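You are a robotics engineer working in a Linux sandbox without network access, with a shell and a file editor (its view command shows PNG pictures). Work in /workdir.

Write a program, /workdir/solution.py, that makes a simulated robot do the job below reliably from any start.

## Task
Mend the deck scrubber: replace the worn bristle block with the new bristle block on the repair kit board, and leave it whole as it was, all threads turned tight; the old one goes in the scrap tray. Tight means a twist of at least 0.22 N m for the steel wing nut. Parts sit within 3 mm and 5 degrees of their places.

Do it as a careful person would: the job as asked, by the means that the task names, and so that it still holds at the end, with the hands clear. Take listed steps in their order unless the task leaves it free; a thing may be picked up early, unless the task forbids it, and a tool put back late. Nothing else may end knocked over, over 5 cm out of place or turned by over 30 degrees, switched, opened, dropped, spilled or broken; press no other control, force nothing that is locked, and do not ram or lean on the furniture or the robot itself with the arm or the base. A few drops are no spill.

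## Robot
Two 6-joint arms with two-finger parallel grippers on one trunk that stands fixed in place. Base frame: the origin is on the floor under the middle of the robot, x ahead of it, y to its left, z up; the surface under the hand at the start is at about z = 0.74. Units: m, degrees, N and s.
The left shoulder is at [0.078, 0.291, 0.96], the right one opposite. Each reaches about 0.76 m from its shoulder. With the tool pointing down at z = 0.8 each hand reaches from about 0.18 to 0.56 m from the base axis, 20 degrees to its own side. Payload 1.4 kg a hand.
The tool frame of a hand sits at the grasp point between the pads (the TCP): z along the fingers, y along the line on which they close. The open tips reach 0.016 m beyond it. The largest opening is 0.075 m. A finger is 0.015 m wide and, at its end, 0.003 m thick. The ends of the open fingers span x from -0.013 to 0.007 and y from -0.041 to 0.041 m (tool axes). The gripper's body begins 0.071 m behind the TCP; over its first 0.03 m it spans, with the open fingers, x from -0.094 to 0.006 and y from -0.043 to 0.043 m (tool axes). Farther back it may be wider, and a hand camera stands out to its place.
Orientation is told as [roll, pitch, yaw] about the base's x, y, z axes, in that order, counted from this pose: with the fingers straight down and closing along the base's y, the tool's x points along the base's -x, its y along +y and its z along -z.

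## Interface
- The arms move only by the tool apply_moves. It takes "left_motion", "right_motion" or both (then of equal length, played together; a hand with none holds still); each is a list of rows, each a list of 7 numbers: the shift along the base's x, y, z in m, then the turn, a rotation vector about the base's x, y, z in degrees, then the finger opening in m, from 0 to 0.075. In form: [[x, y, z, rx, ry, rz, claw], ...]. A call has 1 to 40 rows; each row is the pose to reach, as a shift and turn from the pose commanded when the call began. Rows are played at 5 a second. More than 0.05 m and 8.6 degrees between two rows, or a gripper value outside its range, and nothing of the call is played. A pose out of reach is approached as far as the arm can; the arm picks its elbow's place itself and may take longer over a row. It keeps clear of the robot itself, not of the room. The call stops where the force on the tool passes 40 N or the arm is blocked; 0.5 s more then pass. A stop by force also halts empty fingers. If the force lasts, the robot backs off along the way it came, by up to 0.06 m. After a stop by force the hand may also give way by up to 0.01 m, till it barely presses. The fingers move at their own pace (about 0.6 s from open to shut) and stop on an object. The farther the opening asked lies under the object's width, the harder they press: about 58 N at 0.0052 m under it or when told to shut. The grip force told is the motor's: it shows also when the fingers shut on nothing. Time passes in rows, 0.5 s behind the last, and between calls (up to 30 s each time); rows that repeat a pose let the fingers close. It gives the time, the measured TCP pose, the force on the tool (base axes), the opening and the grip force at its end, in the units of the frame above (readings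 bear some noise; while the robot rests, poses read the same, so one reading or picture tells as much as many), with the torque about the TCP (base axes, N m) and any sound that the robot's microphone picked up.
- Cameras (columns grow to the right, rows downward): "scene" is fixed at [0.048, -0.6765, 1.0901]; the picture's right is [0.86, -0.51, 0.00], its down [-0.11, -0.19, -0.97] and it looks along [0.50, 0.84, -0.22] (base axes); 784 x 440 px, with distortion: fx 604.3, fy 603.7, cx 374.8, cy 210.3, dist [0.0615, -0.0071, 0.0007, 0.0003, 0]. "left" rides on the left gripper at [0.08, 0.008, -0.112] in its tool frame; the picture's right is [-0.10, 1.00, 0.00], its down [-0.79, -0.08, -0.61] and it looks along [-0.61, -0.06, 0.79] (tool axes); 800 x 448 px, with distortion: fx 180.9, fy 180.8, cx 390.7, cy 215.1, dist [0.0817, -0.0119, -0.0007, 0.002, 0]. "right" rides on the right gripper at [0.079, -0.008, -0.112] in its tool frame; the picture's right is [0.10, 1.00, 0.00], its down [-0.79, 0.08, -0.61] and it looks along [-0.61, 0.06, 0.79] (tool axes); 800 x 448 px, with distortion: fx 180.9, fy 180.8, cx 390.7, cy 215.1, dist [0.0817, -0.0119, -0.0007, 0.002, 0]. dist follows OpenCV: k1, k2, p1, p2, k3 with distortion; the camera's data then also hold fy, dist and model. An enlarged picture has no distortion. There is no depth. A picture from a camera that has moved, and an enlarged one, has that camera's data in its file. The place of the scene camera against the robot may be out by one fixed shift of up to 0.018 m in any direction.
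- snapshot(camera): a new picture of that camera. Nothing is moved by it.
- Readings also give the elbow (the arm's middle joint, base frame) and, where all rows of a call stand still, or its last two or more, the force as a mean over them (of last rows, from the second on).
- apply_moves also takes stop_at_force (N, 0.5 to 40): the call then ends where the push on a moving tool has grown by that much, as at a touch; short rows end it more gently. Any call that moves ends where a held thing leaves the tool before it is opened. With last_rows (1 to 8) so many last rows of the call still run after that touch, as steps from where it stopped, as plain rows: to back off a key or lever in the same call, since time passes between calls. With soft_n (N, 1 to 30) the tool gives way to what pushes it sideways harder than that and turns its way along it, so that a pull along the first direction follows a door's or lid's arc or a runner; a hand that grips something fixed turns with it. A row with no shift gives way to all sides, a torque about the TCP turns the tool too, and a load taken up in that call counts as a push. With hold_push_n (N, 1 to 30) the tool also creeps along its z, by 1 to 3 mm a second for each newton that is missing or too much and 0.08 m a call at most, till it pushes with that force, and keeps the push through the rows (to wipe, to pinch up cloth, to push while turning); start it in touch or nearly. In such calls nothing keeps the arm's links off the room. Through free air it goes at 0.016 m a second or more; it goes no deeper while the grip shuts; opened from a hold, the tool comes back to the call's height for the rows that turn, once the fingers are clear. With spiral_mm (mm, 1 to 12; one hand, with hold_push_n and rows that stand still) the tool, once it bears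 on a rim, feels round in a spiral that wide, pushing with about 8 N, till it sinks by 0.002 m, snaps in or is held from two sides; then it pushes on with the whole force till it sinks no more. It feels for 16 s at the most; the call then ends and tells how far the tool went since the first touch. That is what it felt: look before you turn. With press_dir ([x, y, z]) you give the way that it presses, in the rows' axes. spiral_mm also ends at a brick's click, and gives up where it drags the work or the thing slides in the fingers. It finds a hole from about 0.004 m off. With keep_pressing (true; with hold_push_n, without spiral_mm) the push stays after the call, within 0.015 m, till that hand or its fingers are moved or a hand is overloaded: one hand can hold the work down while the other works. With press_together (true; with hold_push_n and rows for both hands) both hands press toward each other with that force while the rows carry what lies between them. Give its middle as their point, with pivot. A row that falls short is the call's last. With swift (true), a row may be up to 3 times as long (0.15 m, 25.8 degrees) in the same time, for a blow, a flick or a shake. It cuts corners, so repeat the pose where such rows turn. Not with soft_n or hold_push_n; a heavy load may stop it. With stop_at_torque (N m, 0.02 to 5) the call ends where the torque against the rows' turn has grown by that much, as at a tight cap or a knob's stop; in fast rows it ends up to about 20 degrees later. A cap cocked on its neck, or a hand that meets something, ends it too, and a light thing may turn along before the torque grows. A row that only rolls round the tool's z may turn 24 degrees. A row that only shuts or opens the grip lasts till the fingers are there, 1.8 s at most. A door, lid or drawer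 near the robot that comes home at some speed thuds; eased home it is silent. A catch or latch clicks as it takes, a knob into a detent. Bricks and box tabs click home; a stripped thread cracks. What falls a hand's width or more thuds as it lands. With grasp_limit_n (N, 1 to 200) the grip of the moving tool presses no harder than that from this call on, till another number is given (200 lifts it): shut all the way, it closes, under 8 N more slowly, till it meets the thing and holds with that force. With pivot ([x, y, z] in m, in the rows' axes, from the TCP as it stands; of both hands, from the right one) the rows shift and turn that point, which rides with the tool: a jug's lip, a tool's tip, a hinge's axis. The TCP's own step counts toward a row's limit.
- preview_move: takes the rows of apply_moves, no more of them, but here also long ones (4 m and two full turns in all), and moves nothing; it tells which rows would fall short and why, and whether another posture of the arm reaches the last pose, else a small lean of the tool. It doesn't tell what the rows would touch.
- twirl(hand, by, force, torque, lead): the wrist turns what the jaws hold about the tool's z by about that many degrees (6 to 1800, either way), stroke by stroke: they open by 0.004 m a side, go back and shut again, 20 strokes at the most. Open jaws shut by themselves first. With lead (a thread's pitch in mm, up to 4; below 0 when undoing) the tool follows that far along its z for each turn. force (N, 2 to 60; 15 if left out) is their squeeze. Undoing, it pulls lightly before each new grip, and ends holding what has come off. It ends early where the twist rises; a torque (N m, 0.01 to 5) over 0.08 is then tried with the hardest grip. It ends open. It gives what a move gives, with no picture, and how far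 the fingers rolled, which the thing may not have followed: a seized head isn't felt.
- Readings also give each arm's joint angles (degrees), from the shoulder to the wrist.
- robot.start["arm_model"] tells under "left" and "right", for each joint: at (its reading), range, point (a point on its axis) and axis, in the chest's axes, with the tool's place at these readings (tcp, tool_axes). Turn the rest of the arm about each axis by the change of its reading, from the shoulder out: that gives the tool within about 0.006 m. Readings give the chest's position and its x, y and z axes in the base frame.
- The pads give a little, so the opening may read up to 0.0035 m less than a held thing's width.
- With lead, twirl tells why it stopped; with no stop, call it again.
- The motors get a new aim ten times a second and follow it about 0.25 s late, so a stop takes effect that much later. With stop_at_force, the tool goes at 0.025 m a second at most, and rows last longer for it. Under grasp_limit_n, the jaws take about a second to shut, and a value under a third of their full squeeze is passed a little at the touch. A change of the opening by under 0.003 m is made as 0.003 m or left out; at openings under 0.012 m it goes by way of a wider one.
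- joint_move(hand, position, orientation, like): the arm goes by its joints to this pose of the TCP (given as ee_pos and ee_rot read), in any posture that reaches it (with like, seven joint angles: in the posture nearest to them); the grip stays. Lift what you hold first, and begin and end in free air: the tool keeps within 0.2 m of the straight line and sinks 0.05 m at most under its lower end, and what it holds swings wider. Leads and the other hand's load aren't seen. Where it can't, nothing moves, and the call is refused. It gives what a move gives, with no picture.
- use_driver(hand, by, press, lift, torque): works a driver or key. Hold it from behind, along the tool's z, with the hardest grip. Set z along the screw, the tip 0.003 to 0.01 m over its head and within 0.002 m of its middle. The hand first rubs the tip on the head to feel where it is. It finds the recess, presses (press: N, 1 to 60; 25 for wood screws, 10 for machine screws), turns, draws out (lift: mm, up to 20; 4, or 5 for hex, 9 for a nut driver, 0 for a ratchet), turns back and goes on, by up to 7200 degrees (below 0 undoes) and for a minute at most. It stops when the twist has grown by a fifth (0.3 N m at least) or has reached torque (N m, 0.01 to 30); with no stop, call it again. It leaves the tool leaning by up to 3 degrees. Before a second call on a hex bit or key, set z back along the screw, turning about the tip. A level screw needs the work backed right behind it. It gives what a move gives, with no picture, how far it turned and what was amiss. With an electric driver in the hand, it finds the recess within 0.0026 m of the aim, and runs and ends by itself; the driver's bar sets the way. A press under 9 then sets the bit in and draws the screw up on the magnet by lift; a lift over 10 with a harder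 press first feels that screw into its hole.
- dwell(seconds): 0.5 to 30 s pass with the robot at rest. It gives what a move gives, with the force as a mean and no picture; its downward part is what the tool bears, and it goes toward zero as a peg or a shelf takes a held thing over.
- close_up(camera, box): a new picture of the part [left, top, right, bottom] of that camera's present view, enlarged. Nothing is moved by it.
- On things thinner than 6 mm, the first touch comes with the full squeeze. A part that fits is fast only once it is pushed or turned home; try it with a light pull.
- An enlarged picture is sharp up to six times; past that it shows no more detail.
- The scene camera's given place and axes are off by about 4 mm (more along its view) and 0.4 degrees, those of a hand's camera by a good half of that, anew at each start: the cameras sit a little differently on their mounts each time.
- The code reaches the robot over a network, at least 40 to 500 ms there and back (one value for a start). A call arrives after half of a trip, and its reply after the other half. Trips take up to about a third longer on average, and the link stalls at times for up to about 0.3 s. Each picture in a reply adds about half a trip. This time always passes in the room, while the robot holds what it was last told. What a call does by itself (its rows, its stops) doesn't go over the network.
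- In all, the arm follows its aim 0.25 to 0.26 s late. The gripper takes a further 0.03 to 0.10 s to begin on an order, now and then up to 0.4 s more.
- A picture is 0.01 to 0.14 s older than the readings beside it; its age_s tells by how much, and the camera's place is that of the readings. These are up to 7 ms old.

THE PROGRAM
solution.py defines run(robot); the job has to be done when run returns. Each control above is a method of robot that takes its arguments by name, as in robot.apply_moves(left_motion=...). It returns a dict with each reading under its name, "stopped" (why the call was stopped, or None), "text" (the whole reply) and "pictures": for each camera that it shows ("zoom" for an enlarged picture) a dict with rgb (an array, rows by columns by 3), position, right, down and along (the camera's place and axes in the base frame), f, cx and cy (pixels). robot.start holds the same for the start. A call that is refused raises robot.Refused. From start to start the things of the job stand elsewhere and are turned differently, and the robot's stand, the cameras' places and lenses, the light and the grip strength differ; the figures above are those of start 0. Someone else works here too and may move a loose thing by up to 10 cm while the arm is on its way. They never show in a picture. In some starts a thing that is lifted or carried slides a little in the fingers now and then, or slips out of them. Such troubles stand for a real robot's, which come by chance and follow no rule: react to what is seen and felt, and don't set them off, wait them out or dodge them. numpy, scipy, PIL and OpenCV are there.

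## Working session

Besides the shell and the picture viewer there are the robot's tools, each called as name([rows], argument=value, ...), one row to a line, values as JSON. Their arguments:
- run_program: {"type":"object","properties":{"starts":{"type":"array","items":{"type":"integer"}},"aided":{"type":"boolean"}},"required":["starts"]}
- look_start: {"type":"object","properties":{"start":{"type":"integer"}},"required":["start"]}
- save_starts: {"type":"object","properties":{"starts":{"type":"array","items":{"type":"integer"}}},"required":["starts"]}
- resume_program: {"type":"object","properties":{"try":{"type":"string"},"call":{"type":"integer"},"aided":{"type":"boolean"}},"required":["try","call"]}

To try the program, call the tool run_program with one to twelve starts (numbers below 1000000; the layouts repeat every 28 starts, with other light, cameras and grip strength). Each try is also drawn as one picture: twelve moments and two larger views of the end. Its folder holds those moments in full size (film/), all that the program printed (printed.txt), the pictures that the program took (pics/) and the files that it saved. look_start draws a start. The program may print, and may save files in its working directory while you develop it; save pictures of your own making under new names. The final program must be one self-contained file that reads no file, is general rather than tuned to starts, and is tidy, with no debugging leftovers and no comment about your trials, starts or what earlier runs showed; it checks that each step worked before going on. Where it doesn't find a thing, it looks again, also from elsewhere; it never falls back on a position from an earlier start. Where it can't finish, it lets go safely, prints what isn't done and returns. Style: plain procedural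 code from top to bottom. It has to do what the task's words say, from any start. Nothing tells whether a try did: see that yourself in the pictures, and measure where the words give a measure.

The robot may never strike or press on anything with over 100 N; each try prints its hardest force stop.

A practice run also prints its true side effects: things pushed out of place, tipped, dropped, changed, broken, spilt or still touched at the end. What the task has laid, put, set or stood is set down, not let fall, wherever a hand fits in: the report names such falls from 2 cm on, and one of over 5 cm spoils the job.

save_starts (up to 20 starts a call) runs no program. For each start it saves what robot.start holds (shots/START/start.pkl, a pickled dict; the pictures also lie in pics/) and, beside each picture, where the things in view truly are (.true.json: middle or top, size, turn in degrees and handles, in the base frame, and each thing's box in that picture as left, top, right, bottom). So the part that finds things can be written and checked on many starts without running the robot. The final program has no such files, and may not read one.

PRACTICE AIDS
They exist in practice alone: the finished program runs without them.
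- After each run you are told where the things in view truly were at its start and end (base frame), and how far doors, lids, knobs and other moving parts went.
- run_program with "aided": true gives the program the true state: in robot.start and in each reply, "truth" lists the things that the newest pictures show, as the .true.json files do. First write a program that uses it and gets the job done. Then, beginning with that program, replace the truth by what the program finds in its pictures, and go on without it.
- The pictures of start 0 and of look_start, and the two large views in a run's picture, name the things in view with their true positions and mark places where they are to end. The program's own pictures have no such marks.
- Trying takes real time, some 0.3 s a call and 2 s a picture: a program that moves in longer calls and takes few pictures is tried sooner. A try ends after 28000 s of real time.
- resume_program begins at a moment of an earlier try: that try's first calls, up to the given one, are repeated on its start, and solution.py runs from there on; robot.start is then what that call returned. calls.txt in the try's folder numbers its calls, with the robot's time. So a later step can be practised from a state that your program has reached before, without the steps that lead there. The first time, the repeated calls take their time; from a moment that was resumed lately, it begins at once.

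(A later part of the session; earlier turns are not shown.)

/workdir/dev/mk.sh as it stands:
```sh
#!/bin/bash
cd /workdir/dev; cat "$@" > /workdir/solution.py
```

```bash
cd /workdir/dev/s; wc -l *.py; cat mk.sh; cat ed.py
```

```text
  142 a_math.py
   71 b_model.py
  223 c_vision.py
  229 d_arm.py
  188 e_find.py
   14 ed.py
  107 f0_carry.py
  235 f1_nut.py
  213 f2_bar.py
  253 f3_blocks.py
   71 f9_run.py
   11 jumps.py
    3 ov.py
   27 pre.py
    7 rw.py
   20 t1.py
   16 t10.py
    9 t11.py
    9 t2.py
   16 t3.py
   33 t4.py
   35 t5.py
   32 t6.py
   13 t7.py
   16 t8.py
   16 t9.py
   14 undef.py
   52 x_dbg.py
 2075 total
#!/bin/bash
# mk.sh [run tag] [extra files]
cd /workdir/dev/s; cat a_math.py b_model.py c_vision.py d_arm.py e_find.py f[0-9]_*.py x_dbg.py > /workdir/solution.py
if [ -n "$1" ] && [ ! -f "$1" ]; then echo "RESUME = ('$1', '$2')" >> /workdir/solution.py; grep "CHECKPOINT $2 " /workdir/runs/$1/notes.txt; shift; shift; fi
for f in "$@"; do cat $f >> /workdir/solution.py; done
python3 -m py_compile /workdir/solution.py
import re
def rep(s,a,b):
    assert s.count(a)==1,(s.count(a),a)
    return s.replace(a,b)
def repdef(s,name,new):
    m=re.search(r'^def %s\(.*?(?=^def |^# ---|^[A-Z_, ]+ = |\Z)'%name,s,re.S|re.M); assert m,name
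    return s[:m.start()]+(new.strip('\n')+'\n\n\n' if new else '')+s[m.end():]
class F:
    def __init__(s,name): s.n=name; s.s=open('/workdir/dev/s/'+name).read()
    def rep(s,a,b): s.s=rep(s.s,a,b); return s
    def d(s,name,new): s.s=repdef(s.s,name,new); return s
    def __enter__(s): return s
    def __exit__(s,t,*a):
        if t is None: open('/workdir/dev/s/'+s.n,'w').write(s.s.rstrip('\n')+'\n\n\n')
```

```bash
cd /workdir/dev/s; cat a_math.py b_model.py c_vision.py
```

```text
from contextlib import suppress
from types import SimpleNamespace

import cv2
import numpy as np
from scipy.optimize import linprog
from scipy.spatial import ConvexHull
from scipy.spatial.transform import Rotation


class Trouble(Exception):
    """A step did not work."""


# ---------------------------------------------------------------- poses

DOWN = np.diag([-1.0, 1.0, -1.0])
FINGERTIP, TIP_CORNER = (0, 0, 16), (6.3, 0, 16)


def rotation(vector):
    return Rotation.from_rotvec(vector, degrees=True).as_matrix()


def rotation_vector(matrix):
    return Rotation.from_matrix(matrix).as_rotvec(degrees=True)


def pose(matrix=np.eye(3), point=(0, 0, 0)):
    result = np.eye(4)
    result[:3, :3], result[:3, 3] = matrix, point
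    return result


def inverse(T):
    return pose(T[:3, :3].T, -T[:3, :3].T @ T[:3, 3])


def carry(T, points):
    return np.asarray(points, float) @ T[:3, :3].T + T[:3, 3]


def place(x=0, y=0, z=0, yaw=0):
    return pose(rotation([0, 0, yaw]), (x, y, z))


def raised(T, height):
    return place(z=height) @ T


def level(T, height):
    return place(*T[:2, 3], height, heading(T))


def twist(six):
    return pose(rotation(six[3:]), six[:3])


def untwist(T):
    return np.r_[T[:3, 3], rotation_vector(T[:3, :3])]


def difference(A, B):
    """Shift and turn that lead from pose A to pose B, in the outer frame."""
    return np.r_[B[:3, 3] - A[:3, 3], rotation_vector(B[:3, :3] @ A[:3, :3].T)]


def moved(T, six):
    return pose(rotation(six[3:]) @ T[:3, :3], T[:3, 3] + six[:3])


def heading(T):
    return np.degrees(np.arctan2(T[1, 0], T[0, 0]))


def wrap(angle, period=360):
    return (angle + period / 2) % period - period / 2


def square(matrix):
    u, _, vt = np.linalg.svd(matrix)
    return u @ vt


def tool(point, yaw=0, lean=0, roll=0, at=FINGERTIP):
    """Tool pose with its point `at` on `point`; the fingers' fins face `yaw` and the tips lead by `lean`."""
    R = rotation([0, 0, yaw]) @ rotation([roll, 0, 0]) @ rotation([0, -lean, 0]) @ DOWN
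    return pose(R, np.asarray(point, float) - R @ at)


def attitude(T):
    """A tool pose as fingertip, tilt and yaw, which can be blended."""
    x, y, z, w = Rotation.from_matrix(T[:3, :3] @ DOWN).as_quat()
    yaw = wrap(2 * np.degrees(np.arctan2(z, w)))
    return np.r_[carry(T, FINGERTIP), rotation_vector(rotation([0, 0, -yaw]) @ T[:3, :3] @ DOWN)[:2], yaw]


def from_attitude(six):
    R = rotation([0, 0, six[5]]) @ rotation([*six[3:5], 0]) @ DOWN
    return pose(R, six[:3] - R @ FINGERTIP)


# ---------------------------------------------------------------- arm kinematics

JOINTS = [0, 1, 3, 4, 5, 6]


def arm_model(start, name):
    model = start['arm_model'][name]
    chest = pose(square(np.array(start['chest axes']).T), np.array(start['chest position']) * 1000)
    axes = np.array(model['axis'])[JOINTS] @ chest[:3, :3].T
    return SimpleNamespace(
        rest=np.array(model['at'])[JOINTS], limits=np.array(model['range'])[JOINTS],
        points=carry(chest, np.array(model['point'])[JOINTS] * 1000), axes=axes / np.linalg.norm(axes, axis=1)[:, None],
        tool=chest @ pose(square(np.array(model['tool_axes']).T), np.array(model['tcp']) * 1000))


def forward(arm, angles):
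    """Tool pose at these joint angles, and its change per degree of each joint."""
    T, axes, points = np.eye(4), [], []
    for R, axis, point in zip(rotation(arm.axes * (angles - arm.rest)[:, None]), arm.axes, arm.points):
        axes.append(T[:3, :3] @ axis)
        points.append(carry(T, point))
        T = T @ pose(R, point - R @ point)
    T = T @ arm.tool
    return T, np.vstack([np.radians(np.cross(axes, T[:3, 3] - points)).T, np.transpose(axes)])


def backward(arm, goal, angles, limits):
    """Joint angles within the limits for a tool pose, and by how much they miss it."""
    weight = np.array([1, 1, 1, 3, 3, 3])
    for _ in range(40):
        T, J = forward(arm, angles)
        miss = difference(T, goal) * weight
        if np.linalg.norm(miss) < 0.01:
            break
        J = J * weight[:, None]
        step = np.linalg.solve(J.T @ J + 0.003 * np.eye(6), J.T @ miss)
        angles = np.clip(angles + step * min(1, 20 / np.abs(step).max()), *limits.T)
    return angles, np.linalg.norm(miss)


# ---------------------------------------------------------------- shapes, as lists of convex solids

def solid(points, colour='', edges=True):
    points = np.asarray(points, float)
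    hull = ConvexHull(points)
    normals = hull.equations[:, :3]
    found = [(*np.delete(corners, k), i, j) for i, corners in enumerate(hull.simplices)
             for k, j in enumerate(hull.neighbors[i]) if j > i and normals[i] @ normals[j] < 0.99999]
    a, b, i, j = np.transpose(found)
    return SimpleNamespace(
        points=points, planes=np.unique(hull.equations.round(5) + 0.0, axis=0), colour=colour, edges=edges,
        a=points[a], b=points[b], left=normals[i], right=normals[j], sharp=(normals[i] * normals[j]).sum(1) < 0.85)


def prism(outline, bottom, top, colour='', edges=True):
    return solid([(x, y, z) for z in (bottom, top) for x, y in outline], colour, edges)


def cuboid(x0, x1, y0, y1, bottom, top, colour='', edges=True):
    return prism([(x0, y0), (x1, y0), (x1, y1), (x0, y1)], bottom, top, colour, edges)


def post(y, rings, colour=''):
    turns = np.arange(20) * np.pi / 10
    return solid([(r * np.cos(t), y + r * np.sin(t), z) for r, z in rings for t in turns], colour)


def mirrored(half, y=0):
    return [(x, y + side * width) for x, width in half for side in (-1, 1)]


def block_shape(colour, bristles, height):
    """Origin under the middle of the flange; x points to the end that goes in first."""
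    tufts = [(x, y, z) for z, half in ((23.85, [(-19, 15.5), (38, 15.5)]), (height, [(-20.5, 17.5), (39.5, 17.5)]))
             for x, y in mirrored(half)]
    return [prism(mirrored([(-40, 21.5), (37, 21.5), (40, 18.5)]), 0, 5.6, colour),
            cuboid(-20.2, 38.9, -16.45, 16.45, 5.6, 23.85, colour), solid(tufts, bristles, False)]


def finger_shape(opening, margin=0.0):
    """Both fingers in the tool frame: their ends alone, or with a margin the whole gripper as a screen."""
    end = [(6.3, 0.33, 15.6), (6.3, 1.4, 16.1), (6.3, 3, 15.6), (-5.7, 0.33, 15.6), (-5.7, 3, 15.6),
           (6.5, 2.1, -10), (6.5, 7.4, -10), (-32, 2.1, -10), (-32, 4.1, -10)]
    root = end[5:] + [(7, 4, -71), (7, 23, -55), (-95, 4, -71), (-75, 21, -55)]
    pad = np.array([(x, y, z) for x in (-1, 1) for y in (-1, 1) for z in (-1, 1)]) * margin
    pieces = [(np.array(piece)[:, None] + pad).reshape(-1, 3) for piece in ([end, root] if margin else [end])]
    return [solid((piece + (0, opening / 2, 0)) * (1, side, 1), 'dark', not margin) for piece in pieces for side in (-1, 1)]


PLATE_TOP, BAR_SEAT, BAR_THICK, STUD_TOP, PIN_Y = 11.8, 17.5, 10.95, 39.5, 113.0
SLOTS, SEATED_X, TRAY_FLOOR, TABLE_TOP = (-84, -28, 28, 84), 34.0, 4.0, -9.0
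NUT_SEAT, BOARD_LEVEL = BAR_SEAT + BAR_THICK, 749.0

HOLDER = [cuboid(-35.9, 77.8, -122, 122, 0, PLATE_TOP), cuboid(74, 78.7, -122, 122, PLATE_TOP, 21.5),
          post(0, [(4, PLATE_TOP), (4, STUD_TOP - 1.5), (2.8, STUD_TOP)])]
HOLDER += [post(y, [(3, PLATE_TOP), (3, 31.6), (1.9, 33.7)]) for y in (-PIN_Y, PIN_Y)]
HOLDER += [prism(mirrored(half, y), bottom, top) for y in (-112, -56, 0, 56, 112) for half, bottom, top in (
    ([(21.1, 7.6), (25, 9.7), (74, 9.7)], 18.7, 21.45), ([(14.1, 2.8), (18.3, 5.8), (74, 5.8)], PLATE_TOP, 18.7))]
BOARD = [cuboid(-91.1, 118.2, -310, 310, -9, 0, 'wood')]
BOARD += [cuboid(x, x + a, side * 123.65 + side * b, side * 131.2, 0, 5.9) for side in (-1, 1)
          for x, a, b in ((-45, 7.55, -23.85), (-45, 31.4, 0), (87.85, -7.55, -23.85), (87.85, -31.4, 0))]
BAR = [cuboid(-11, 11, -122, 122, 0, BAR_THICK, 'red')]
BAR += [post(y, [(r, BAR_THICK), (r, BAR_THICK + 0.02)], 'dark') for y, r in ((-PIN_Y, 4.5), (0, 5.2), (PIN_Y, 4.5))]
TRAY = [cuboid(*sides, 0, top, 'orange', False) for *sides, top in (
    (-75, 75, -60, 60, TRAY_FLOOR), (-75, -71, -60, 60, 28), (71, 75, -60, 60, 28), (-75, 75, -60, -56, 28), (-75, 75, 56, 60, 28))]
NUT = [post(0, [(8.5, 0), (8.5, 10.5)])]
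NUT += [solid([(x, side * r, z) for x in (-1.9, 1.9) for r, z in ((7.5, 2.5), (7.5, 10.5), (12.7, 20.3), (17.5, 20.5), (19.5, 18), (18.2, 7))])
        for side in (-1, 1)]
NEW_BLOCK, WORN_BLOCK = block_shape('blue', 'gold', 53.5), block_shape('grey', 'grey', 35.5)


# ---------------------------------------------------------------- fitting shapes to a picture
# A scene is a list of (shape, pose in the camera's frame).

WIDE_VIEW, WORK_VIEW, LOW_VIEW, TIP_VIEW = [190, 10, 590, 234], [220, 70, 560, 260], [220, 130, 560, 320], [315, 150, 465, 234]
SHADES = dict(red=(16, -7, -9), blue=(-8, -2, 10), gold=(9, 1, -10), orange=(18, -2, -16), wood=(6, 0, -6),
              grey=(-5, -5, -3), dark=(-10, -10, -10))
HUES = dict(red=(358, 12, 0.22), orange=(21, 11, 0.42), gold=(42, 13, 0.5), blue=(217, 15, 0.3), grey=None)


def project(view, points):
    depth = np.maximum(points[..., 2], 0.1)
    x, y = points[..., 0] / depth, points[..., 1] / depth
    if 'dist' in view:
        k1, k2, p1, p2, k3 = view['dist']
        r2 = x * x + y * y
        gain = 1 + r2 * (k1 + r2 * (k2 + r2 * k3))
        x, y = x * gain + 2 * p1 * x * y + p2 * (r2 + 2 * x * x), y * gain + p1 * (r2 + 2 * y * y) + 2 * p2 * x * y
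        x = np.where(r2 > 5.5, 1e3, x)
    return np.stack([view['cx'] + view['f'] * x, view['cy'] + view.get('fy', view['f']) * y], -1)


def camera_pose(view):
    return pose(square(np.array([view['right'], view['down'], view['along']]).T), np.array(view['position']) * 1000)


def in_picture(view, points, border=4):
    pixels, (height, width) = project(view, points), view['rgb'].shape[:2]
    return (points[..., 2] > 20) & (pixels >= border).all(-1) & (pixels < (width - border, height - border)).all(-1)


def tint(view, colour):
    """How much each pixel looks like this colour, from 0 to 1. Dark backgrounds are not grey; glare in the tray is orange."""
    if colour not in view:
        smooth = cv2.GaussianBlur(view['rgb'].astype(np.float32) / 255, (0, 0), 0.8)
        hue, saturation, value = cv2.split(cv2.cvtColor(smooth, cv2.COLOR_RGB2HSV))
        if colour == 'grey':
            ramps = (0.52 - value / np.percentile(value, 90)) / 0.1, (0.07 - saturation * value) / 0.04
        else:
            middle, width, faintest = HUES[colour]
            ramps = (width - np.abs(wrap(hue - middle))) / 6, (saturation - faintest) / 0.1, (value - 0.12) / 0.06
        image = cv2.morphologyEx(np.clip(np.array(ramps) + 0.5, 0, 1).prod(0), cv2.MORPH_CLOSE, np.ones((9, 9)))
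        if colour == 'grey':
            image = cv2.morphologyEx(image, cv2.MORPH_TOPHAT, np.ones((151, 151)))
        if colour == 'orange':
            for blob in cv2.findContours(np.uint8(image > 0.4), cv2.RETR_EXTERNAL, cv2.CHAIN_APPROX_SIMPLE)[0]:
                cv2.fillConvexPoly(image, cv2.convexHull(blob), 1)
        view[colour] = image
    return view[colour]


def lookup(image, pixels):
    u, v = np.rint(pixels[..., 0]).astype(int), np.rint(pixels[..., 1]).astype(int)
    height, width = image.shape
    return np.where((u >= 0) & (u < width) & (v >= 0) & (v < height), image[v.clip(0, height - 1), u.clip(0, width - 1)], 0)


def trace(scene, rays, shrink=0.0):
    """Depth (in ray lengths) and colour of the first solid on each ray from the camera."""
    depth, colour = np.full(len(rays), np.inf), np.full(len(rays), '', 'U8')
    for shape, T in scene:
        eye, local = inverse(T)[:3, 3], rays @ T[:3, :3]
        for body in shape:
            slope = body.planes[:, :3] @ local.T
            cut = -(body.planes[:, :3] @ eye + body.planes[:, 3] + shrink)[:, None] / np.where(slope == 0, 1e-12, slope)
            enter, leave = np.where(slope < 0, cut, 0).max(0), np.where(slope >= 0, cut, np.inf).min(0)
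            hit = (enter < leave) & (enter < depth)
            depth[hit], colour[hit] = enter[hit], body.colour
    return depth, colour


def outline(view, shape, T, screens, gap=6):
    """Points along the visible edges of a shape, and the edges' directions, in the shape's frame."""
    eye, starts, ends = inverse(T)[:3, 3], [], []
    for body in shape:
        if body.edges:
            left, right = ((body.left * (eye - body.a)).sum(1) > 0), ((body.right * (eye - body.a)).sum(1) > 0)
            drawn = (left != right) | (left & right & body.sharp)
            starts.append(body.a[drawn])
            ends.append(body.b[drawn])
    starts, along = np.vstack(starts), np.vstack(ends) - np.vstack(starts)
    lengths = np.linalg.norm(along, axis=1)
    counts = np.ceil(lengths / 0.7).astype(int)
    edge = np.repeat(np.arange(len(counts)), counts)
    stride = along[edge] / counts[edge, None]
    points = starts[edge] + stride * (np.arange(len(edge)) - (np.cumsum(counts) - counts)[edge] + 0.5)[:, None]
    run = np.linalg.norm(project(view, carry(T, points + stride)) - project(view, carry(T, points)), axis=1)
    seen = np.diff(np.cumsum(run * in_picture(view, carry(T, points))) // gap, prepend=0) > 0
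    seen[seen] = trace([(shape, T)] + screens, carry(T, points[seen]), 0.2)[0] >= 1
    return points[seen], (along / lengths[:, None])[edge[seen]]


def rays_through(view, pixels):
    return np.c_[(pixels - (view['cx'], view['cy'])) / view['f'], np.ones(len(pixels))]


def nearest_edges(view, scene, points, directions, reach):
    """For each outline point of the scene's first shape: the picture's edge near it, the way across, and a weight.

    Far off, only the step in colour that the scene foretells counts; close by, any edge that is not against it."""
    if 'smooth' not in view:
        view['smooth'] = cv2.GaussianBlur(np.sqrt(view['rgb'].astype(np.float32) / 255), (0, 0), 0.7)
    pixels = project(view, carry(scene[0][1], points))
    along = project(view, carry(scene[0][1], points + 0.1 * directions)) - pixels
    along /= np.linalg.norm(along, axis=1)[:, None] + 1e-12
    across = along[:, ::-1] * (-1, 1)
    sides = trace(scene, rays_through(view, np.vstack([pixels + 2 * across, pixels - 2 * across])))[1]
    foretold = np.subtract(*np.array([SHADES.get(side, (0, 0, 0)) for side in sides]).reshape(2, -1, 3)) / 100
    size = np.linalg.norm(foretold, axis=1)

    steps = np.arange(-reach - 1.5, reach + 1.51, 0.5)
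    grid = pixels[:, None] + steps[:, None] * across[:, None]
    profile = sum(cv2.remap(view['smooth'], (grid + k * along[:, None]).astype(np.float32), None, cv2.INTER_LINEAR,
                            borderMode=cv2.BORDER_REPLICATE) for k in range(-2, 3))
    change, steps = (profile[:, 4:] - profile[:, :-4]) / 10, steps[3:-3]
    agreed = (change * foretold[:, None]).sum(-1) / (size[:, None] + 1e-9)
    grey = change.mean(-1)
    strength = np.sqrt(grey ** 2 + 3 * ((change - grey[..., None]) ** 2).sum(-1)) * (agreed > -0.004)
    if reach > 4 and np.mean(size > 0.05) > 0.15:
        strength = 1.7 * agreed.clip(0) * (size > 0.05)[:, None]

    before, peak, after = strength[:, :-2], strength[:, 1:-1], strength[:, 2:]
    merit = np.where((peak >= before) & (peak > after), peak * np.exp(-0.5 * (steps / (0.7 * reach)) ** 2), 0)
    best = np.arange(len(points)), merit.argmax(1)
    before, peak, after = before[best], peak[best], after[best]
    offset = steps[best[1]] + 0.5 * np.clip(0.5 * (before - after) / np.minimum(before - 2 * peak + after, -1e-9), -1, 1)
    return pixels + offset[:, None] * across, across, (merit[best] > 0) * np.clip((peak - 0.004) / 0.03, 0, 1)


def fit(view, shape, T, screens, reaches=(8, 5, 3, 2), spread=(20, 20, 20, 10, 10, 10), riders=()):
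    """Pull a shape onto the picture's edges; `spread` is how far (mm, degrees) it may be from T in its own axes.

    Screens and riders may hide it; the riders' poses count from the shape's. Gives the pose, the share of the visible
    outline that lies on edges, and the number of points on that outline."""
    first, stiffness = T, np.diag(1 / np.square(spread, dtype=float))
    for reach in reaches:
        others = screens + [(other, T @ where) for other, where in riders]
        points, directions = outline(view, shape, T, others, 10 if reach > 4 else 6)
        if len(points) < 8:
            return first, 0.0, 0
        found, across, weight = nearest_edges(view, [(shape, T)] + others, points, directions, reach)
        for power in (1, 1, 2, 2):
            misses = [((project(view, carry(T @ twist(step), points)) - found) * across).sum(1)
                      for step in np.eye(7, 6, -1) * 0.01]
            J = (np.array(misses[1:]) - misses[0]).T / 0.01
            trust = weight / (1 + (misses[0] / (0.3 * reach)) ** 2) ** power
            T = T @ twist(-np.linalg.solve(J.T @ (J * trust[:, None]) + stiffness,
                                           J.T @ (trust * misses[0]) + stiffness @ untwist(inverse(first) @ T)))
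    return T, np.mean(np.minimum(2 * weight, 1) * np.exp(-0.5 * (misses[0] / 0.7) ** 2)), len(points)


def best_fit(view, shape, guesses, screens, reaches, spread):
    """The best of the fits from several guesses, and its score."""
    fits = [fit(view, shape, guess, screens, reaches, spread) for guess in guesses]
    return max(fits, key=lambda found: found[1] * found[2] ** 0.5)[:2]


def around(T, distance):
    return [T @ place(x * distance, y * distance) for x, y in ((0, 0), (1, 0), (-1, 0), (0, 1), (0, -1))]


def evidence(view, colour, screens):
    """For each pixel, how much it speaks for this colour; nothing where a known thing is the cause."""
    image = ((tint(view, colour) - 0.4) / 0.6).astype(np.float32)
    for shape, T in screens:
        for body in shape:
            corners = carry(T, body.points)
            pixels = project(view, corners)[(corners[:, 2] > 5) & (np.abs(project(view, corners)) < 5000).all(1)]
            if body.colour in (colour, 'dark') and len(pixels) > 2:
                cv2.fillConvexPoly(image, cv2.convexHull(pixels.astype(np.int32)), 0)
    return image


def coloured_points(view, shape, T, gap):
    """Points about `gap` apart on those faces of a shape at T that are turned to the camera, by colour."""
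    eye, corners = inverse(view['frame'])[:3, 3], carry(T, np.vstack([body.points for body in shape]))
    sight = corners.mean(0) - eye
    sideways = np.linalg.svd(sight[None])[2][1:]
    spans = (corners - corners.mean(0)) @ sideways.T * 1.3
    grid = np.meshgrid(*[np.arange(low, high, gap) for low, high in zip(spans.min(0), spans.max(0))])
    rays = sight + np.stack(grid, -1).reshape(-1, 2) @ sideways
    depth, colours = trace([(shape, place(*-eye) @ T)], rays)
    return {colour: eye + rays[colours == colour] * depth[colours == colour, None] for colour in HUES if colour in colours}


def lattice(x, y, step):
    """Points on a level, up to x and y from the origin."""
    return np.stack(np.meshgrid(*[np.arange(-(half // step), half // step + 1) * step for half in (x, y)], [0]), -1).reshape(-1, 3)


def search(view, shape, T, screens, reach, step, turns):
    """Slide a shape about on its level and turn it, to where its colours fit best. Gives the pose and its merit (up to 1)."""
    shifts = lattice(reach, reach, step)[:, None]
    images = {colour: evidence(view, colour, screens) for colour in HUES if any(body.colour == colour for body in shape)}
    size = np.ptp(np.vstack([body.points for body in shape]), axis=0)
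    found = []
    for turn in turns:
        turned = place(*T[:3, 3], turn) @ pose(T[:3, :3])
        patches = coloured_points(view, shape, turned, np.sqrt(size[0] * size[1]) / 15)
        score = sum(lookup(images[colour], project(view, carry(view['frame'], points + shifts))).sum(1)
                    for colour, points in patches.items())
        found.append((score.max(), place(*shifts[score.argmax(), 0]) @ turned, sum(map(len, patches.values()))))
    score, T, count = max(found, key=lambda entry: entry[0])
    return T, score / count


def edge_merits(view, shape, T, shifts):
    """For each shift of a shape from T, how well the picture's edges run along its outline."""
    if 'grain' not in view:
        grey = cv2.GaussianBlur(np.sqrt(view['rgb'].mean(2) / 255), (0, 0), 1)
        slope = np.gradient(grey, axis=1) + 1j * np.gradient(grey, axis=0)
        grain = -slope ** 2 / (np.abs(slope) ** 2 + 0.012 ** 2)
        view['grain'] = cv2.GaussianBlur(grain.real, (0, 0), 1) + 1j * cv2.GaussianBlur(grain.imag, (0, 0), 1)
    seen = view['frame'] @ T
    points, directions = outline(view, shape, seen, [], 4)
    along = (project(view, carry(seen, points + 0.1 * directions)) - project(view, carry(seen, points))) @ (1, 1j)
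    grain = lookup(view['grain'], project(view, carry(view['frame'], carry(T, points) + shifts[:, None])))
    return (grain * np.exp(-2j * np.angle(along))).real.sum(1) / (len(points) + 10)


def transformed(shape, T):
    return [solid(carry(T, body.points), body.colour, body.edges) for body in shape]
```

```bash
cd /workdir/dev/s; cat d_arm.py e_find.py f0_carry.py
```

```text
# ---------------------------------------------------------------- the hands: where they truly are, and moving them
# All goals are true tool poses in the holder's frame. Each hand learns from its own camera by how much its joints
# read wrong and where the holder stands (its `belief`: six joint offsets, then the holder's x, y, z and yaw).

DRIFT, SEEING_NOISE = np.array([0, 0, 0, 0.1, 0.1, 0.2, 1, 1, 1, 0.05]), np.array([0.3] * 3 + [0.15] * 3)


def read_pose(hand):
    reply = hand.job.reply
    R = Rotation.from_euler('xyz', reply[hand.name + '_ee_rot'], degrees=True).as_matrix() @ DOWN
    return pose(R, np.array(reply[hand.name + '_ee_pos']) * 1000)


def new_hand(job, name, side):
    hand = SimpleNamespace(name=name, side=side, job=job, arm=arm_model(job.reply, name), belief=np.zeros(10), trim=np.zeros(6),
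                           doubt=np.diag(np.square([0, 1.5, 1.5, 3, 3, 3, 0, 0, 0, 0])), mount=None, load=None, claw=75.0, lost=True)
    hand.command = hand.aim = hand.goal = read_pose(hand)
    hand.last_seen = angles(hand)
    return hand


def angles(hand):
    return np.array(hand.job.reply[hand.name + '_joint angles'])[JOINTS]


def opening(hand):
    return hand.job.reply[hand.name + '_gripper_width'] * 1000


def holder_frame(hand):
    return place(*hand.belief[6:])


def true_pose(hand, belief=None):
    belief = hand.belief if belief is None else belief
    error = inverse(forward(hand.arm, angles(hand))[0]) @ forward(hand.arm, angles(hand) + belief[:6])[0]
    return inverse(place(*belief[6:])) @ read_pose(hand) @ error


def learn(hand, seen):
    """One step of a Kalman filter, from a tool pose that was seen."""
    hand.doubt += np.diag((DRIFT * (1 + np.linalg.norm(angles(hand) - hand.last_seen) / 50)) ** 2)
    hand.last_seen, before = angles(hand), hand.belief
    for _ in range(3):
        now = true_pose(hand)
        J = np.array([difference(now, true_pose(hand, hand.belief + step)) for step in np.eye(10) * 0.01]).T / 0.01
        gain = hand.doubt @ J.T @ np.linalg.inv(J @ hand.doubt @ J.T + np.diag(SEEING_NOISE ** 2))
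        hand.belief = before + gain @ (difference(now, seen) + J @ (hand.belief - before))
    hand.doubt = hand.doubt - gain @ J @ hand.doubt


def ease(hand, *goals):
    """How many degrees the elbow stays bent at all these goals; 0 if one is out of reach. A stretched arm is unsteady."""
    limits, least = hand.arm.limits + hand.belief[:6, None] + np.outer([2, 2, 20, 2, 2, 1.5], [1, -1]), 180
    for goal in goals:
        wanted = holder_frame(hand) @ goal
        seed = np.r_[hand.arm.rest[:5], np.clip(hand.side * attitude(wanted)[5] + 30, -100, 100)]
        joints, miss = backward(hand.arm, wanted, seed, limits)
        if miss > 0.5:
            return 0
        least = min(least, joints[2] - hand.belief[2])
    return least


def play(hand, poses, **options):
    """Play a list of commanded poses. Tells whether the robot stopped early."""
    job = hand.job
    for first in range(0, len(poses), 40):
        options[hand.name + '_motion'] = [[*map(float, difference(hand.command, T) / (1000, 1000, 1000, 1, 1, 1)), hand.claw / 1000]
                                          for T in poses[first:first + 40]]
        job.reply = job.robot.apply_moves(**options)
        hand.command = poses[first:first + 40][-1]
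        raw(hand)  # DBG
        stopped = job.reply['stopped'] or 'out of reach' in job.reply['text']
        if stopped:
            hand.command = hand.aim = read_pose(hand)
            hand.goal, hand.trim = true_pose(hand), np.zeros(6)
        if hand.load:
            hand.load.pose = true_pose(hand) @ hand.held
            if opening(hand) < hand.width / 2:
                lost, hand.load = hand.load, None
                lost.pose = resting(job, lost, lost.pose)
                raise lose(lost, 'slipped out of the fingers')
        if stopped:
            return True
    return False


def move(hand, *goals, step=10, turn=6, **options):
    """Go through the goals in rows of at most `step` mm and `turn` degrees."""
    joints, last, poses = angles(hand) + hand.belief[:6], hand.command, []
    for hand.goal in goals:
        wanted = holder_frame(hand) @ hand.goal
        joints = backward(hand.arm, wanted, joints, hand.arm.limits + [-10, 10])[0]
        hand.aim = wanted @ inverse(forward(hand.arm, joints)[0]) @ forward(hand.arm, joints - hand.belief[:6])[0]
        leg = difference(last, moved(hand.aim, hand.trim))
        count = int(max(1, np.ceil(np.linalg.norm(leg[:3]) / step - 0.05), np.ceil(np.linalg.norm(leg[3:]) / turn - 0.05)))
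        poses += [moved(last, leg * (k + 1) / count) for k in range(count)]
        last = poses[-1]
    return play(hand, poses, **options)


def way(hand, start, goal, leg=np.inf):
    """Poses that take the fingertips straight from start to goal; the fins never swing past the robot's side."""
    frame = holder_frame(hand)
    a, b = attitude(frame @ start), attitude(frame @ goal)
    count = int(max(np.linalg.norm((b - a)[:3]) // leg, np.linalg.norm((b - a)[3:]) // 7.5)) + 1
    return [inverse(frame) @ from_attitude(a + (b - a) * (k + 1) / count) for k in range(count)]


def travel(hand, *goals):
    """Go through free air, and back again if something is in the way."""
    hand.trim = np.zeros(6)
    for goal in goals:
        start = true_pose(hand)
        move(hand, *way(hand, start, goal), step=35, turn=8)
        miss = difference(true_pose(hand), goal)
        if np.linalg.norm(miss[:3]) > 18 or np.linalg.norm(miss[3:]) > 7:
            note('BLOCKED', miss, hand.job.reply['text'][-300:].replace('\n', ' '))  # DBG
            move(hand, *way(hand, hand.goal, start), step=35, turn=8)
            raise Trouble('the %s hand does not get where it has to go' % hand.name)
    for _ in range(3):
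        if np.linalg.norm(shortfall(hand)[:2]) > 5:
            correct(hand, 0.7)
            move(hand, hand.goal)


def at_least(T, height):
    """The tool pose T with the fingertips at this height at least."""
    return raised(T, max(0, height - carry(T, FINGERTIP)[2]))


def shoulder(hand):
    return carry(inverse(holder_frame(hand)), hand.arm.points[0])


def within_reach(hand, T):
    """The tool pose T, nearer to the shoulder if the reach asks for it."""
    nearer = [place(*(shoulder(hand) - T[:3, 3])[:2] * share) @ T for share in np.arange(0, 0.3, 0.015)]
    return next((near for near in nearer if ease(hand, near) > 33), T)


def way_up(hand, T):
    """Poses that lead from T to above everything on the board."""
    high = within_reach(hand, at_least(T, 92))
    return [at_least(T, 70), high] if carry(T, FINGERTIP)[2] < 65 and np.abs(high - T)[:2, 3].max() > 1 else [high]


    T = raised(T, max(0, height - carry(T, FINGERTIP)[2]))
    back = (carry(inverse(holder_frame(hand)), hand.arm.points[0]) - T[:3, 3])[:2]
    return next((near for near in (place(*back * share) @ T for share in np.arange(0, 0.2, 0.015)) if reachable(hand, near)), T)


def rise(hand):
    if carry(true_pose(hand), FINGERTIP)[2] < 85:
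        travel(hand, *way_up(hand, true_pose(hand)))


def fly(hand, goal):
    """Go to a goal by a way that leads over everything on the board."""
    if np.linalg.norm(difference(true_pose(hand), goal) / (20, 20, np.inf, 15, 15, 15)) > 1:
        rise(hand)
        if carry(goal, FINGERTIP)[2] < 85:
            travel(hand, *way_up(hand, goal)[::-1])
    travel(hand, goal)


def park(hand):
    """Take a hand up and back to its own side."""
    goal = inverse(holder_frame(hand)) @ tool((300, 330 * hand.side, 960), 0, 10)
    if np.linalg.norm(difference(true_pose(hand), goal)) > 30:
        rise(hand)
        travel(hand, goal)


def jaws(hand, claw, force=200):
    hand.claw = claw
    play(hand, [hand.command] * 3, grasp_limit_n=force)
    return opening(hand)


def shortfall(hand):
    """By how much the soft joints miss their aim, along the holder's axes."""
    return difference(read_pose(hand), hand.aim)[:3] @ holder_frame(hand)[:3, :3]


def correct(hand, gain):
    """Make up for the shortfall in later moves."""
    hand.trim += gain * np.clip(difference(read_pose(hand), hand.aim), -5, 5)


def settle(hand, goal, within=0.6):
    """Creep up on a goal in free air."""
    for _ in range(6):
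        move(hand, goal)
        if np.linalg.norm(shortfall(hand) * (1, 1, 0.4)) < within:
            return
        correct(hand, 0.4)


def descend(hand, goal):
    """Come down on a goal in stages, each of which corrects the one before. Tells whether the hand got there."""
    for height, gain in ((11, 0.8), (0, 0.8), (0, 0.6), (0, 0.6)):
        correct(hand, gain)
        move(hand, raised(goal, height), step=5)
        above = true_pose(hand)[2, 3] - goal[2, 3]
        if height == 0 and not 2 < above < 5:
            break
    note('   descend', difference(true_pose(hand), goal)[:3])  # DBG
    return above < 3


def grasp(hand, goal, width, force=200):
    """Come down around a thing and shut the fingers. If they don't meet its width, open them and go back up."""
    claw, hover = hand.claw, hand.goal
    if descend(hand, goal) and abs(jaws(hand, 0, force) - width) < 1.8:
        return True
    show(hand, 'MISSED')  # DBG
    jaws(hand, claw)
    travel(hand, hover)
    return False


def release(hand, claw, height):
    hand.load = None
    jaws(hand, claw)
    move(hand, raised(hand.goal, height))


# ---------------------------------------------------------------- looking

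def new_part(job, name, shape, T, fixed=False):
    """A thing on the board with its pose in the holder's frame; a fixed one sits in the holder and helps to find it."""
    job.parts[name] = SimpleNamespace(name=name, shape=shape, pose=T, fixed=fixed, lost=False)
    return job.parts[name]


def lose(part, what):
    part.lost, part.fixed = True, False
    return Trouble('the %s %s' % (part.name, what))


def picture(hand, box):
    view = dict(hand.job.robot.close_up(camera=hand.name, box=box)['pictures']['zoom'])
    view['frame'] = (inverse(camera_pose(view)) @ read_pose(hand) if hand.mount is None else hand.mount) @ inverse(true_pose(hand))
    return view


def calibrate(hand):
    """Find the open fingertips against the bare table, which tells how the camera sits on its mount."""
    for y in (190, 100, 280):
        travel(hand, tool((410, y * hand.side, 945), 0, 25))
        view = picture(hand, TIP_VIEW)
        guesses = [guess for distance in (4, 8) for guess in around(view['frame'] @ true_pose(hand), distance)]
        mount, score = best_fit(view, finger_shape(opening(hand)), guesses, [], (40, 24, 14, 8, 5, 3, 2), (4, 4, 4, 0.1, 0.1, 0.1))
        note('mount', hand.name, untwist(inverse(view['frame'] @ true_pose(hand)) @ mount), score)  # DBG
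        if score > 0.24:
            hand.mount = mount
            return
    raise Trouble('the %s camera does not show its fingers' % hand.name)


def hand_screens(hand, without=None):
    """What rides with the hand and hides the view."""
    load = [(hand.load.shape, hand.mount @ hand.held)] if hand.load and hand.load is not without else []
    return [(finger_shape(opening(hand), 1.5), hand.mount)] + load


def screens(hand, view, without):
    """Everything known that may hide a part from this hand's camera."""
    parts = [part for part in hand.job.parts.values() if part is not without and part is not hand.load and not part.lost]
    return [(part.shape, view['frame'] @ part.pose) for part in parts] + hand_screens(hand, without)


def assembly(job):
    return [body for part in job.parts.values() if part.fixed for body in transformed(part.shape, part.pose)]


def register(hand, view, frame, far):
    """Fit the holder and all that sits in it; from far off first along with the board, which it stands a little loose on."""
    fixed, fingers = assembly(hand.job), hand_screens(hand)
    loose = [(part.shape, part.pose) for part in hand.job.parts.values() if not (part.fixed or part.lost or part is hand.load)]
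    if far:
        frame = fit(view, fixed + BOARD, frame, fingers, (20, 12, 7), riders=[item for item in loose if item[0] is not hand.job.parts['board'].shape])[0]
    return fit(view, fixed, frame, fingers, (5, 3, 2, 2) if far else (7, 5, 3, 2, 2), riders=loose)


def align(hand, view):
    """Bring the view and the hand's belief into line with how the holder shows in the view. Tells whether it does show."""
    fits = [register(hand, view, view['frame'], False)]
    for guess in around(view['frame'], 5) + around(view['frame'], 11)[1:]:
        fits.append(register(hand, view, guess, True))
        frame, score, count = max(fits, key=lambda found: found[1])
        if len(fits) >= 3 and score > 0.47:
            break
    note('look', hand.name, difference(true_pose(hand), inverse(frame) @ hand.mount), np.array([f[1] for f in fits]), count)  # DBG
    view['score'] = score  # DBG
    if score > 0.4 and count > 100:
        view['frame'] = frame
        learn(hand, inverse(frame) @ hand.mount)
    record(hand, view)  # DBG
    return view['frame'] is frame


def look(hand, box=WORK_VIEW):
    """A picture of the holder from where the hand is."""
    view = picture(hand, box)
    if not align(hand, view):
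        hand.lost = True
        raise Trouble('the %s hand has lost sight of the holder' % hand.name)
    return view


def find_holder(hand):
    """Look for the holder from high up, by its colours and then by its edges."""
    job = hand.job
    for x, y in ((430, 100), (370, 20), (440, 200), (330, 160)):
        travel(hand, inverse(holder_frame(hand)) @ tool((x, y * hand.side, 965), 0, 10))
        view, fingers = picture(hand, WIDE_VIEW), hand_screens(hand)
        T = inverse(holder_frame(hand)) @ place(x + 30, 0, BOARD_LEVEL)
        for reach, step, turns in ((200, 10, range(-90, 91, 6)), (15, 3, range(-8, 9, 2))):
            T, merit = search(view, assembly(job), T, fingers, reach, step, turns)
        T = holder_frame(hand) @ T
        note('holder', hand.name, T[:3, 3], heading(T), merit)  # DBG
        hand.belief[6:] = *T[:3, 3], heading(T)
        hand.doubt[6:, 6:] += np.diag(np.square([20, 20, 5, 4]))
        view['frame'] = hand.mount @ inverse(true_pose(hand))
        if merit > 0.1 and align(hand, view):
            hand.lost = False
            return view
    raise Trouble('the scrubber is nowhere to be seen')


def brass(view, slot):
    """How much of a slot shows bright new bristles."""
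    points = [(x, slot + y, 52) for x in range(25, 66, 10) for y in (-8, 0, 8)]
    return lookup(tint(view, 'gold'), project(view, carry(view['frame'], points))).mean()


def see(hand, view, part, guesses, spread, reaches=(10, 6, 3, 2)):
    """Fit a part to a view. Gives its pose and the score of the fit."""
    T, score = best_fit(view, part.shape, [view['frame'] @ guess for guess in guesses], screens(hand, view, part), reaches, spread)
    T = inverse(view['frame']) @ T
    note('see', part.name, untwist(T), score)  # DBG
    record(hand, view, part.name, {part.name: T}, score)  # DBG
    return T, score


# ---------------------------------------------------------------- finding loose things

def heights(job, part, points):
    """How high the other things reach under these points."""
    far = 1e6
    scene = [(other.shape, raised(other.pose, -far)) for other in job.parts.values() if other is not part and not other.lost]
    return np.maximum(far * (1 - trace(scene, np.c_[points[:, :2], np.full(len(points), -far)])[0]), TABLE_TOP)


def resting(job, part, T):
    """The pose in which a part comes to lie when it is let down at T: with its middle as low as its base allows."""
    base = lattice(*part.shape[0].points.max(0)[:2] * 0.88, 3)
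    floor = heights(job, part, carry(level(T, 0), base))
    height, along, across = linprog([1, 0, 0], -np.c_[np.ones(len(base)), base[:, :2]], -floor, bounds=(None, None)).x
    return level(T, height) @ pose(rotation(np.degrees(np.arctan([across, -along, 0]))))


def views_of(hand, part):
    """Pictures from above of the place where a part was, and then of the places beside it; each with its place."""
    x, y, _ = part.pose[:3, 3] - shoulder(hand)
    there = place(*part.pose[:2, 3], 0, np.degrees(np.arctan2(y, x)))
    for x, y in ((0, 0), (-30, 70), (-30, -70), (70, 0), (-80, 0)):
        fly(hand, within_reach(hand, there @ tool((x - 20, y, 125 if part.shape is NUT else 155), 0, 15)))
        view = picture(hand, WIDE_VIEW)
        align(hand, view)
        yield view, there @ place(x, y)


def turn_step(part):
    return 1600 / np.ptp(part.shape[0].points, axis=0).max()


def nearby(hand, view, part, T):
    """Where a part's colours fit best close to T, either way round, and the merit of that."""
    hiding, turns = screens(hand, view, part), np.arange(-4, 5) * 0.3 * turn_step(part)
    return max((search(view, part.shape, T @ place(yaw=flip), hiding, 22, 2, turns) for flip in (0, 180)), key=lambda found: found[1])


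def by_colour(hand, view, part, there):
    """Poses in which a coloured part may lie."""
    T = search(view, part.shape, raised(there, 8), screens(hand, view, part), 150, 8, np.arange(0, 360, turn_step(part)))[0]
    found = [nearby(hand, view, part, level(T, height)) for height in (0, 12, 25)]
    note('   merits', np.array([merit for _, merit in found]))  # DBG
    return [resting(hand.job, part, guess) for T, merit in found if merit > 0.2 for guess in around(T, 3)]


def by_edges(hand, view, part, there):
    """Poses in which a small steel part may lie."""
    shifts, found = lattice(60, 60, 1.5), []
    shifts[:, 2] = heights(hand.job, part, there[:3, 3] + shifts)
    for turn in range(0, 180, 12):
        T = place(*there[:3, 3], turn)
        merits = edge_merits(view, part.shape, T, shifts)
        found.append((merits.max(), place(*shifts[merits.argmax()]) @ T))
    note('   merits', np.array([merit for merit, _ in found]))  # DBG
    return [T for _, T in sorted(found, key=lambda entry: -entry[0])[:8]]


def find(hand, part, means, *seats):
    """Look for a part that is not where it was thought to be; it may also sit in one of these seats."""
    for view, there in views_of(hand, part):
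        guesses = [part.pose, *seats, *means(hand, view, part, there)]
        T, score = see(hand, view, part, guesses, (4, 4, 0.5, 1, 1, 4), (8, 5, 3, 2))
        if score > 0.42:
            part.pose, part.lost = T, False
            return
    raise Trouble('the %s is nowhere to be seen' % part.name)


# ---------------------------------------------------------------- carrying

def take(hand, part, grip, box, spread, put_away=None):
    """Note that the hand holds a part by this grip, how to see it there, and how to get rid of it after a mishap."""
    hand.load, hand.width, hand.grip, hand.held, part.fixed = part, opening(hand), grip, inverse(grip), False
    hand.box, hand.spread, hand.put_away = box, spread, put_away


def holding(hand, T):
    """The tool pose that has the held part at T."""
    return T @ inverse(hand.held)


def see_load(hand):
    """Measure how the part sits in the fingers; it may have slid down or swung about them."""
    part, view, now = hand.load, picture(hand, hand.box), true_pose(hand)
    T, score = see(hand, view, part, around(now @ hand.held, 2), hand.spread)
    if score < 0.5:
        swings = [place(*FINGERTIP) @ pose(rotation([0, angle, 0])) @ place(*np.negative(FINGERTIP)) for angle in (-15, 0, 15)]
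        guesses = [raised(now @ swing @ hand.held, -drop) for swing in swings for drop in (0, 5, 10, 16)]
        T = see(hand, view, part, [T] + guesses, hand.spread)[0]
        T, score = see(hand, view, part, around(T, 2) + [raised(T, 3), raised(T, -3)], hand.spread)
    if score < 0.3:
        raise Trouble('the %s does not show in the fingers' % part.name)
    note('   held', part.name, untwist(inverse(now @ hand.held) @ T), 'all', untwist(hand.grip @ inverse(now) @ T), 'w', opening(hand), 'at', T[:3, 3], score)  # DBG
    if score > 0.43 or np.linalg.norm(T[:3, 3] - part.pose[:3, 3]) > 8:
        hand.held = inverse(now) @ T
    part.pose = now @ hand.held


def check_grip(hand):
    """A part that has slid far in the fingers cannot be fitted; it has to be put down and taken anew."""
    if abs(opening(hand) - hand.width) > 1.2 or np.abs(untwist(hand.grip @ hand.held) / (9, 9, 9, 15, 15, 15)).max() > 1:
        raise Trouble('the %s has slid in the fingers' % hand.load.name)


def lift(hand, height, over_holder=True):
    """Raise the held part, level, until all of it is about this high; under a load the joints trail by a good deal."""
    part, goal = hand.load, level(hand.load.pose, height)
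    corners = np.vstack([body.points for body in part.shape])
    for _ in range(5):
        move(hand, holding(hand, goal), step=4)
        if over_holder:
            align(hand, picture(hand, WORK_VIEW))
        see_load(hand)
        if carry(part.pose, corners)[:, 2].min() > height - 3.5:
            return
        correct(hand, 0.7)
    raise Trouble('the %s does not come up' % part.name)


def haul(hand, *places):
    """Carry the held part through these poses in short legs, with an eye on it, and go back a leg if it meets something."""
    part = hand.load
    for T in places:
        legs = [leg @ hand.held for leg in way(hand, holding(hand, level(part.pose, T[2, 3])), holding(hand, T), 30)]
        for number, leg in enumerate(legs, 1 - len(legs)):
            before = hand.goal
            if move(hand, holding(hand, leg), step=15) or np.linalg.norm(shortfall(hand)[:2]) > 10:
                show(hand, 'MET')  # DBG
                move(hand, before)
                raise Trouble('the %s has met something on its way' % part.name)
            correct(hand, 0.3)
            if number % 2 == 0:
                see_load(hand)


def lower(hand):
    """Go down until the held part bears on something."""
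    pushes = []
    for _ in range(22):
        stopped = move(hand, raised(hand.goal, -3))
        pushes.append(hand.job.reply[hand.name + '_ft_force'][2])
        if stopped or pushes[-1] > max(pushes[0], 0) + 7 or difference(read_pose(hand), hand.command)[2] < -5:
            break
    show(hand, 'lowered %s' % pushes)  # DBG


def set_down(hand, spot, claw):
    part = hand.load
    hand.trim[2], hand.put_away = 0, None
    move(hand, holding(hand, raised(spot, 4)), step=5)
    lower(hand)
    note('   set down', part.name, untwist(part.pose))  # DBG
    part.pose = level(part.pose, spot[2, 3])
    release(hand, claw, 55)
    T, score = see(hand, picture(hand, WORK_VIEW), part, around(part.pose, 4), (5, 5, 5, 2, 2, 8))
    if score < 0.33 or np.linalg.norm(T[:3, 3] - part.pose[:3, 3]) > 16:
        raise lose(part, 'does not lie where it was put')


def let_go(hand):
    """After a mishap: put away what the hand holds, or at least put it down, then open the hand and take it up."""
    with suppress(Trouble):
        if hand.load and hand.put_away:
            hand.put_away(hand.job)
    with suppress(Trouble):
        if hand.load:
            hand.load.lost, hand.trim[2] = True, 0
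            lower(hand)
    hand.load = None
    if hand.claw == 0:
        jaws(hand, min(opening(hand) + 10, 75))
    with suppress(Trouble):
        rise(hand)
```

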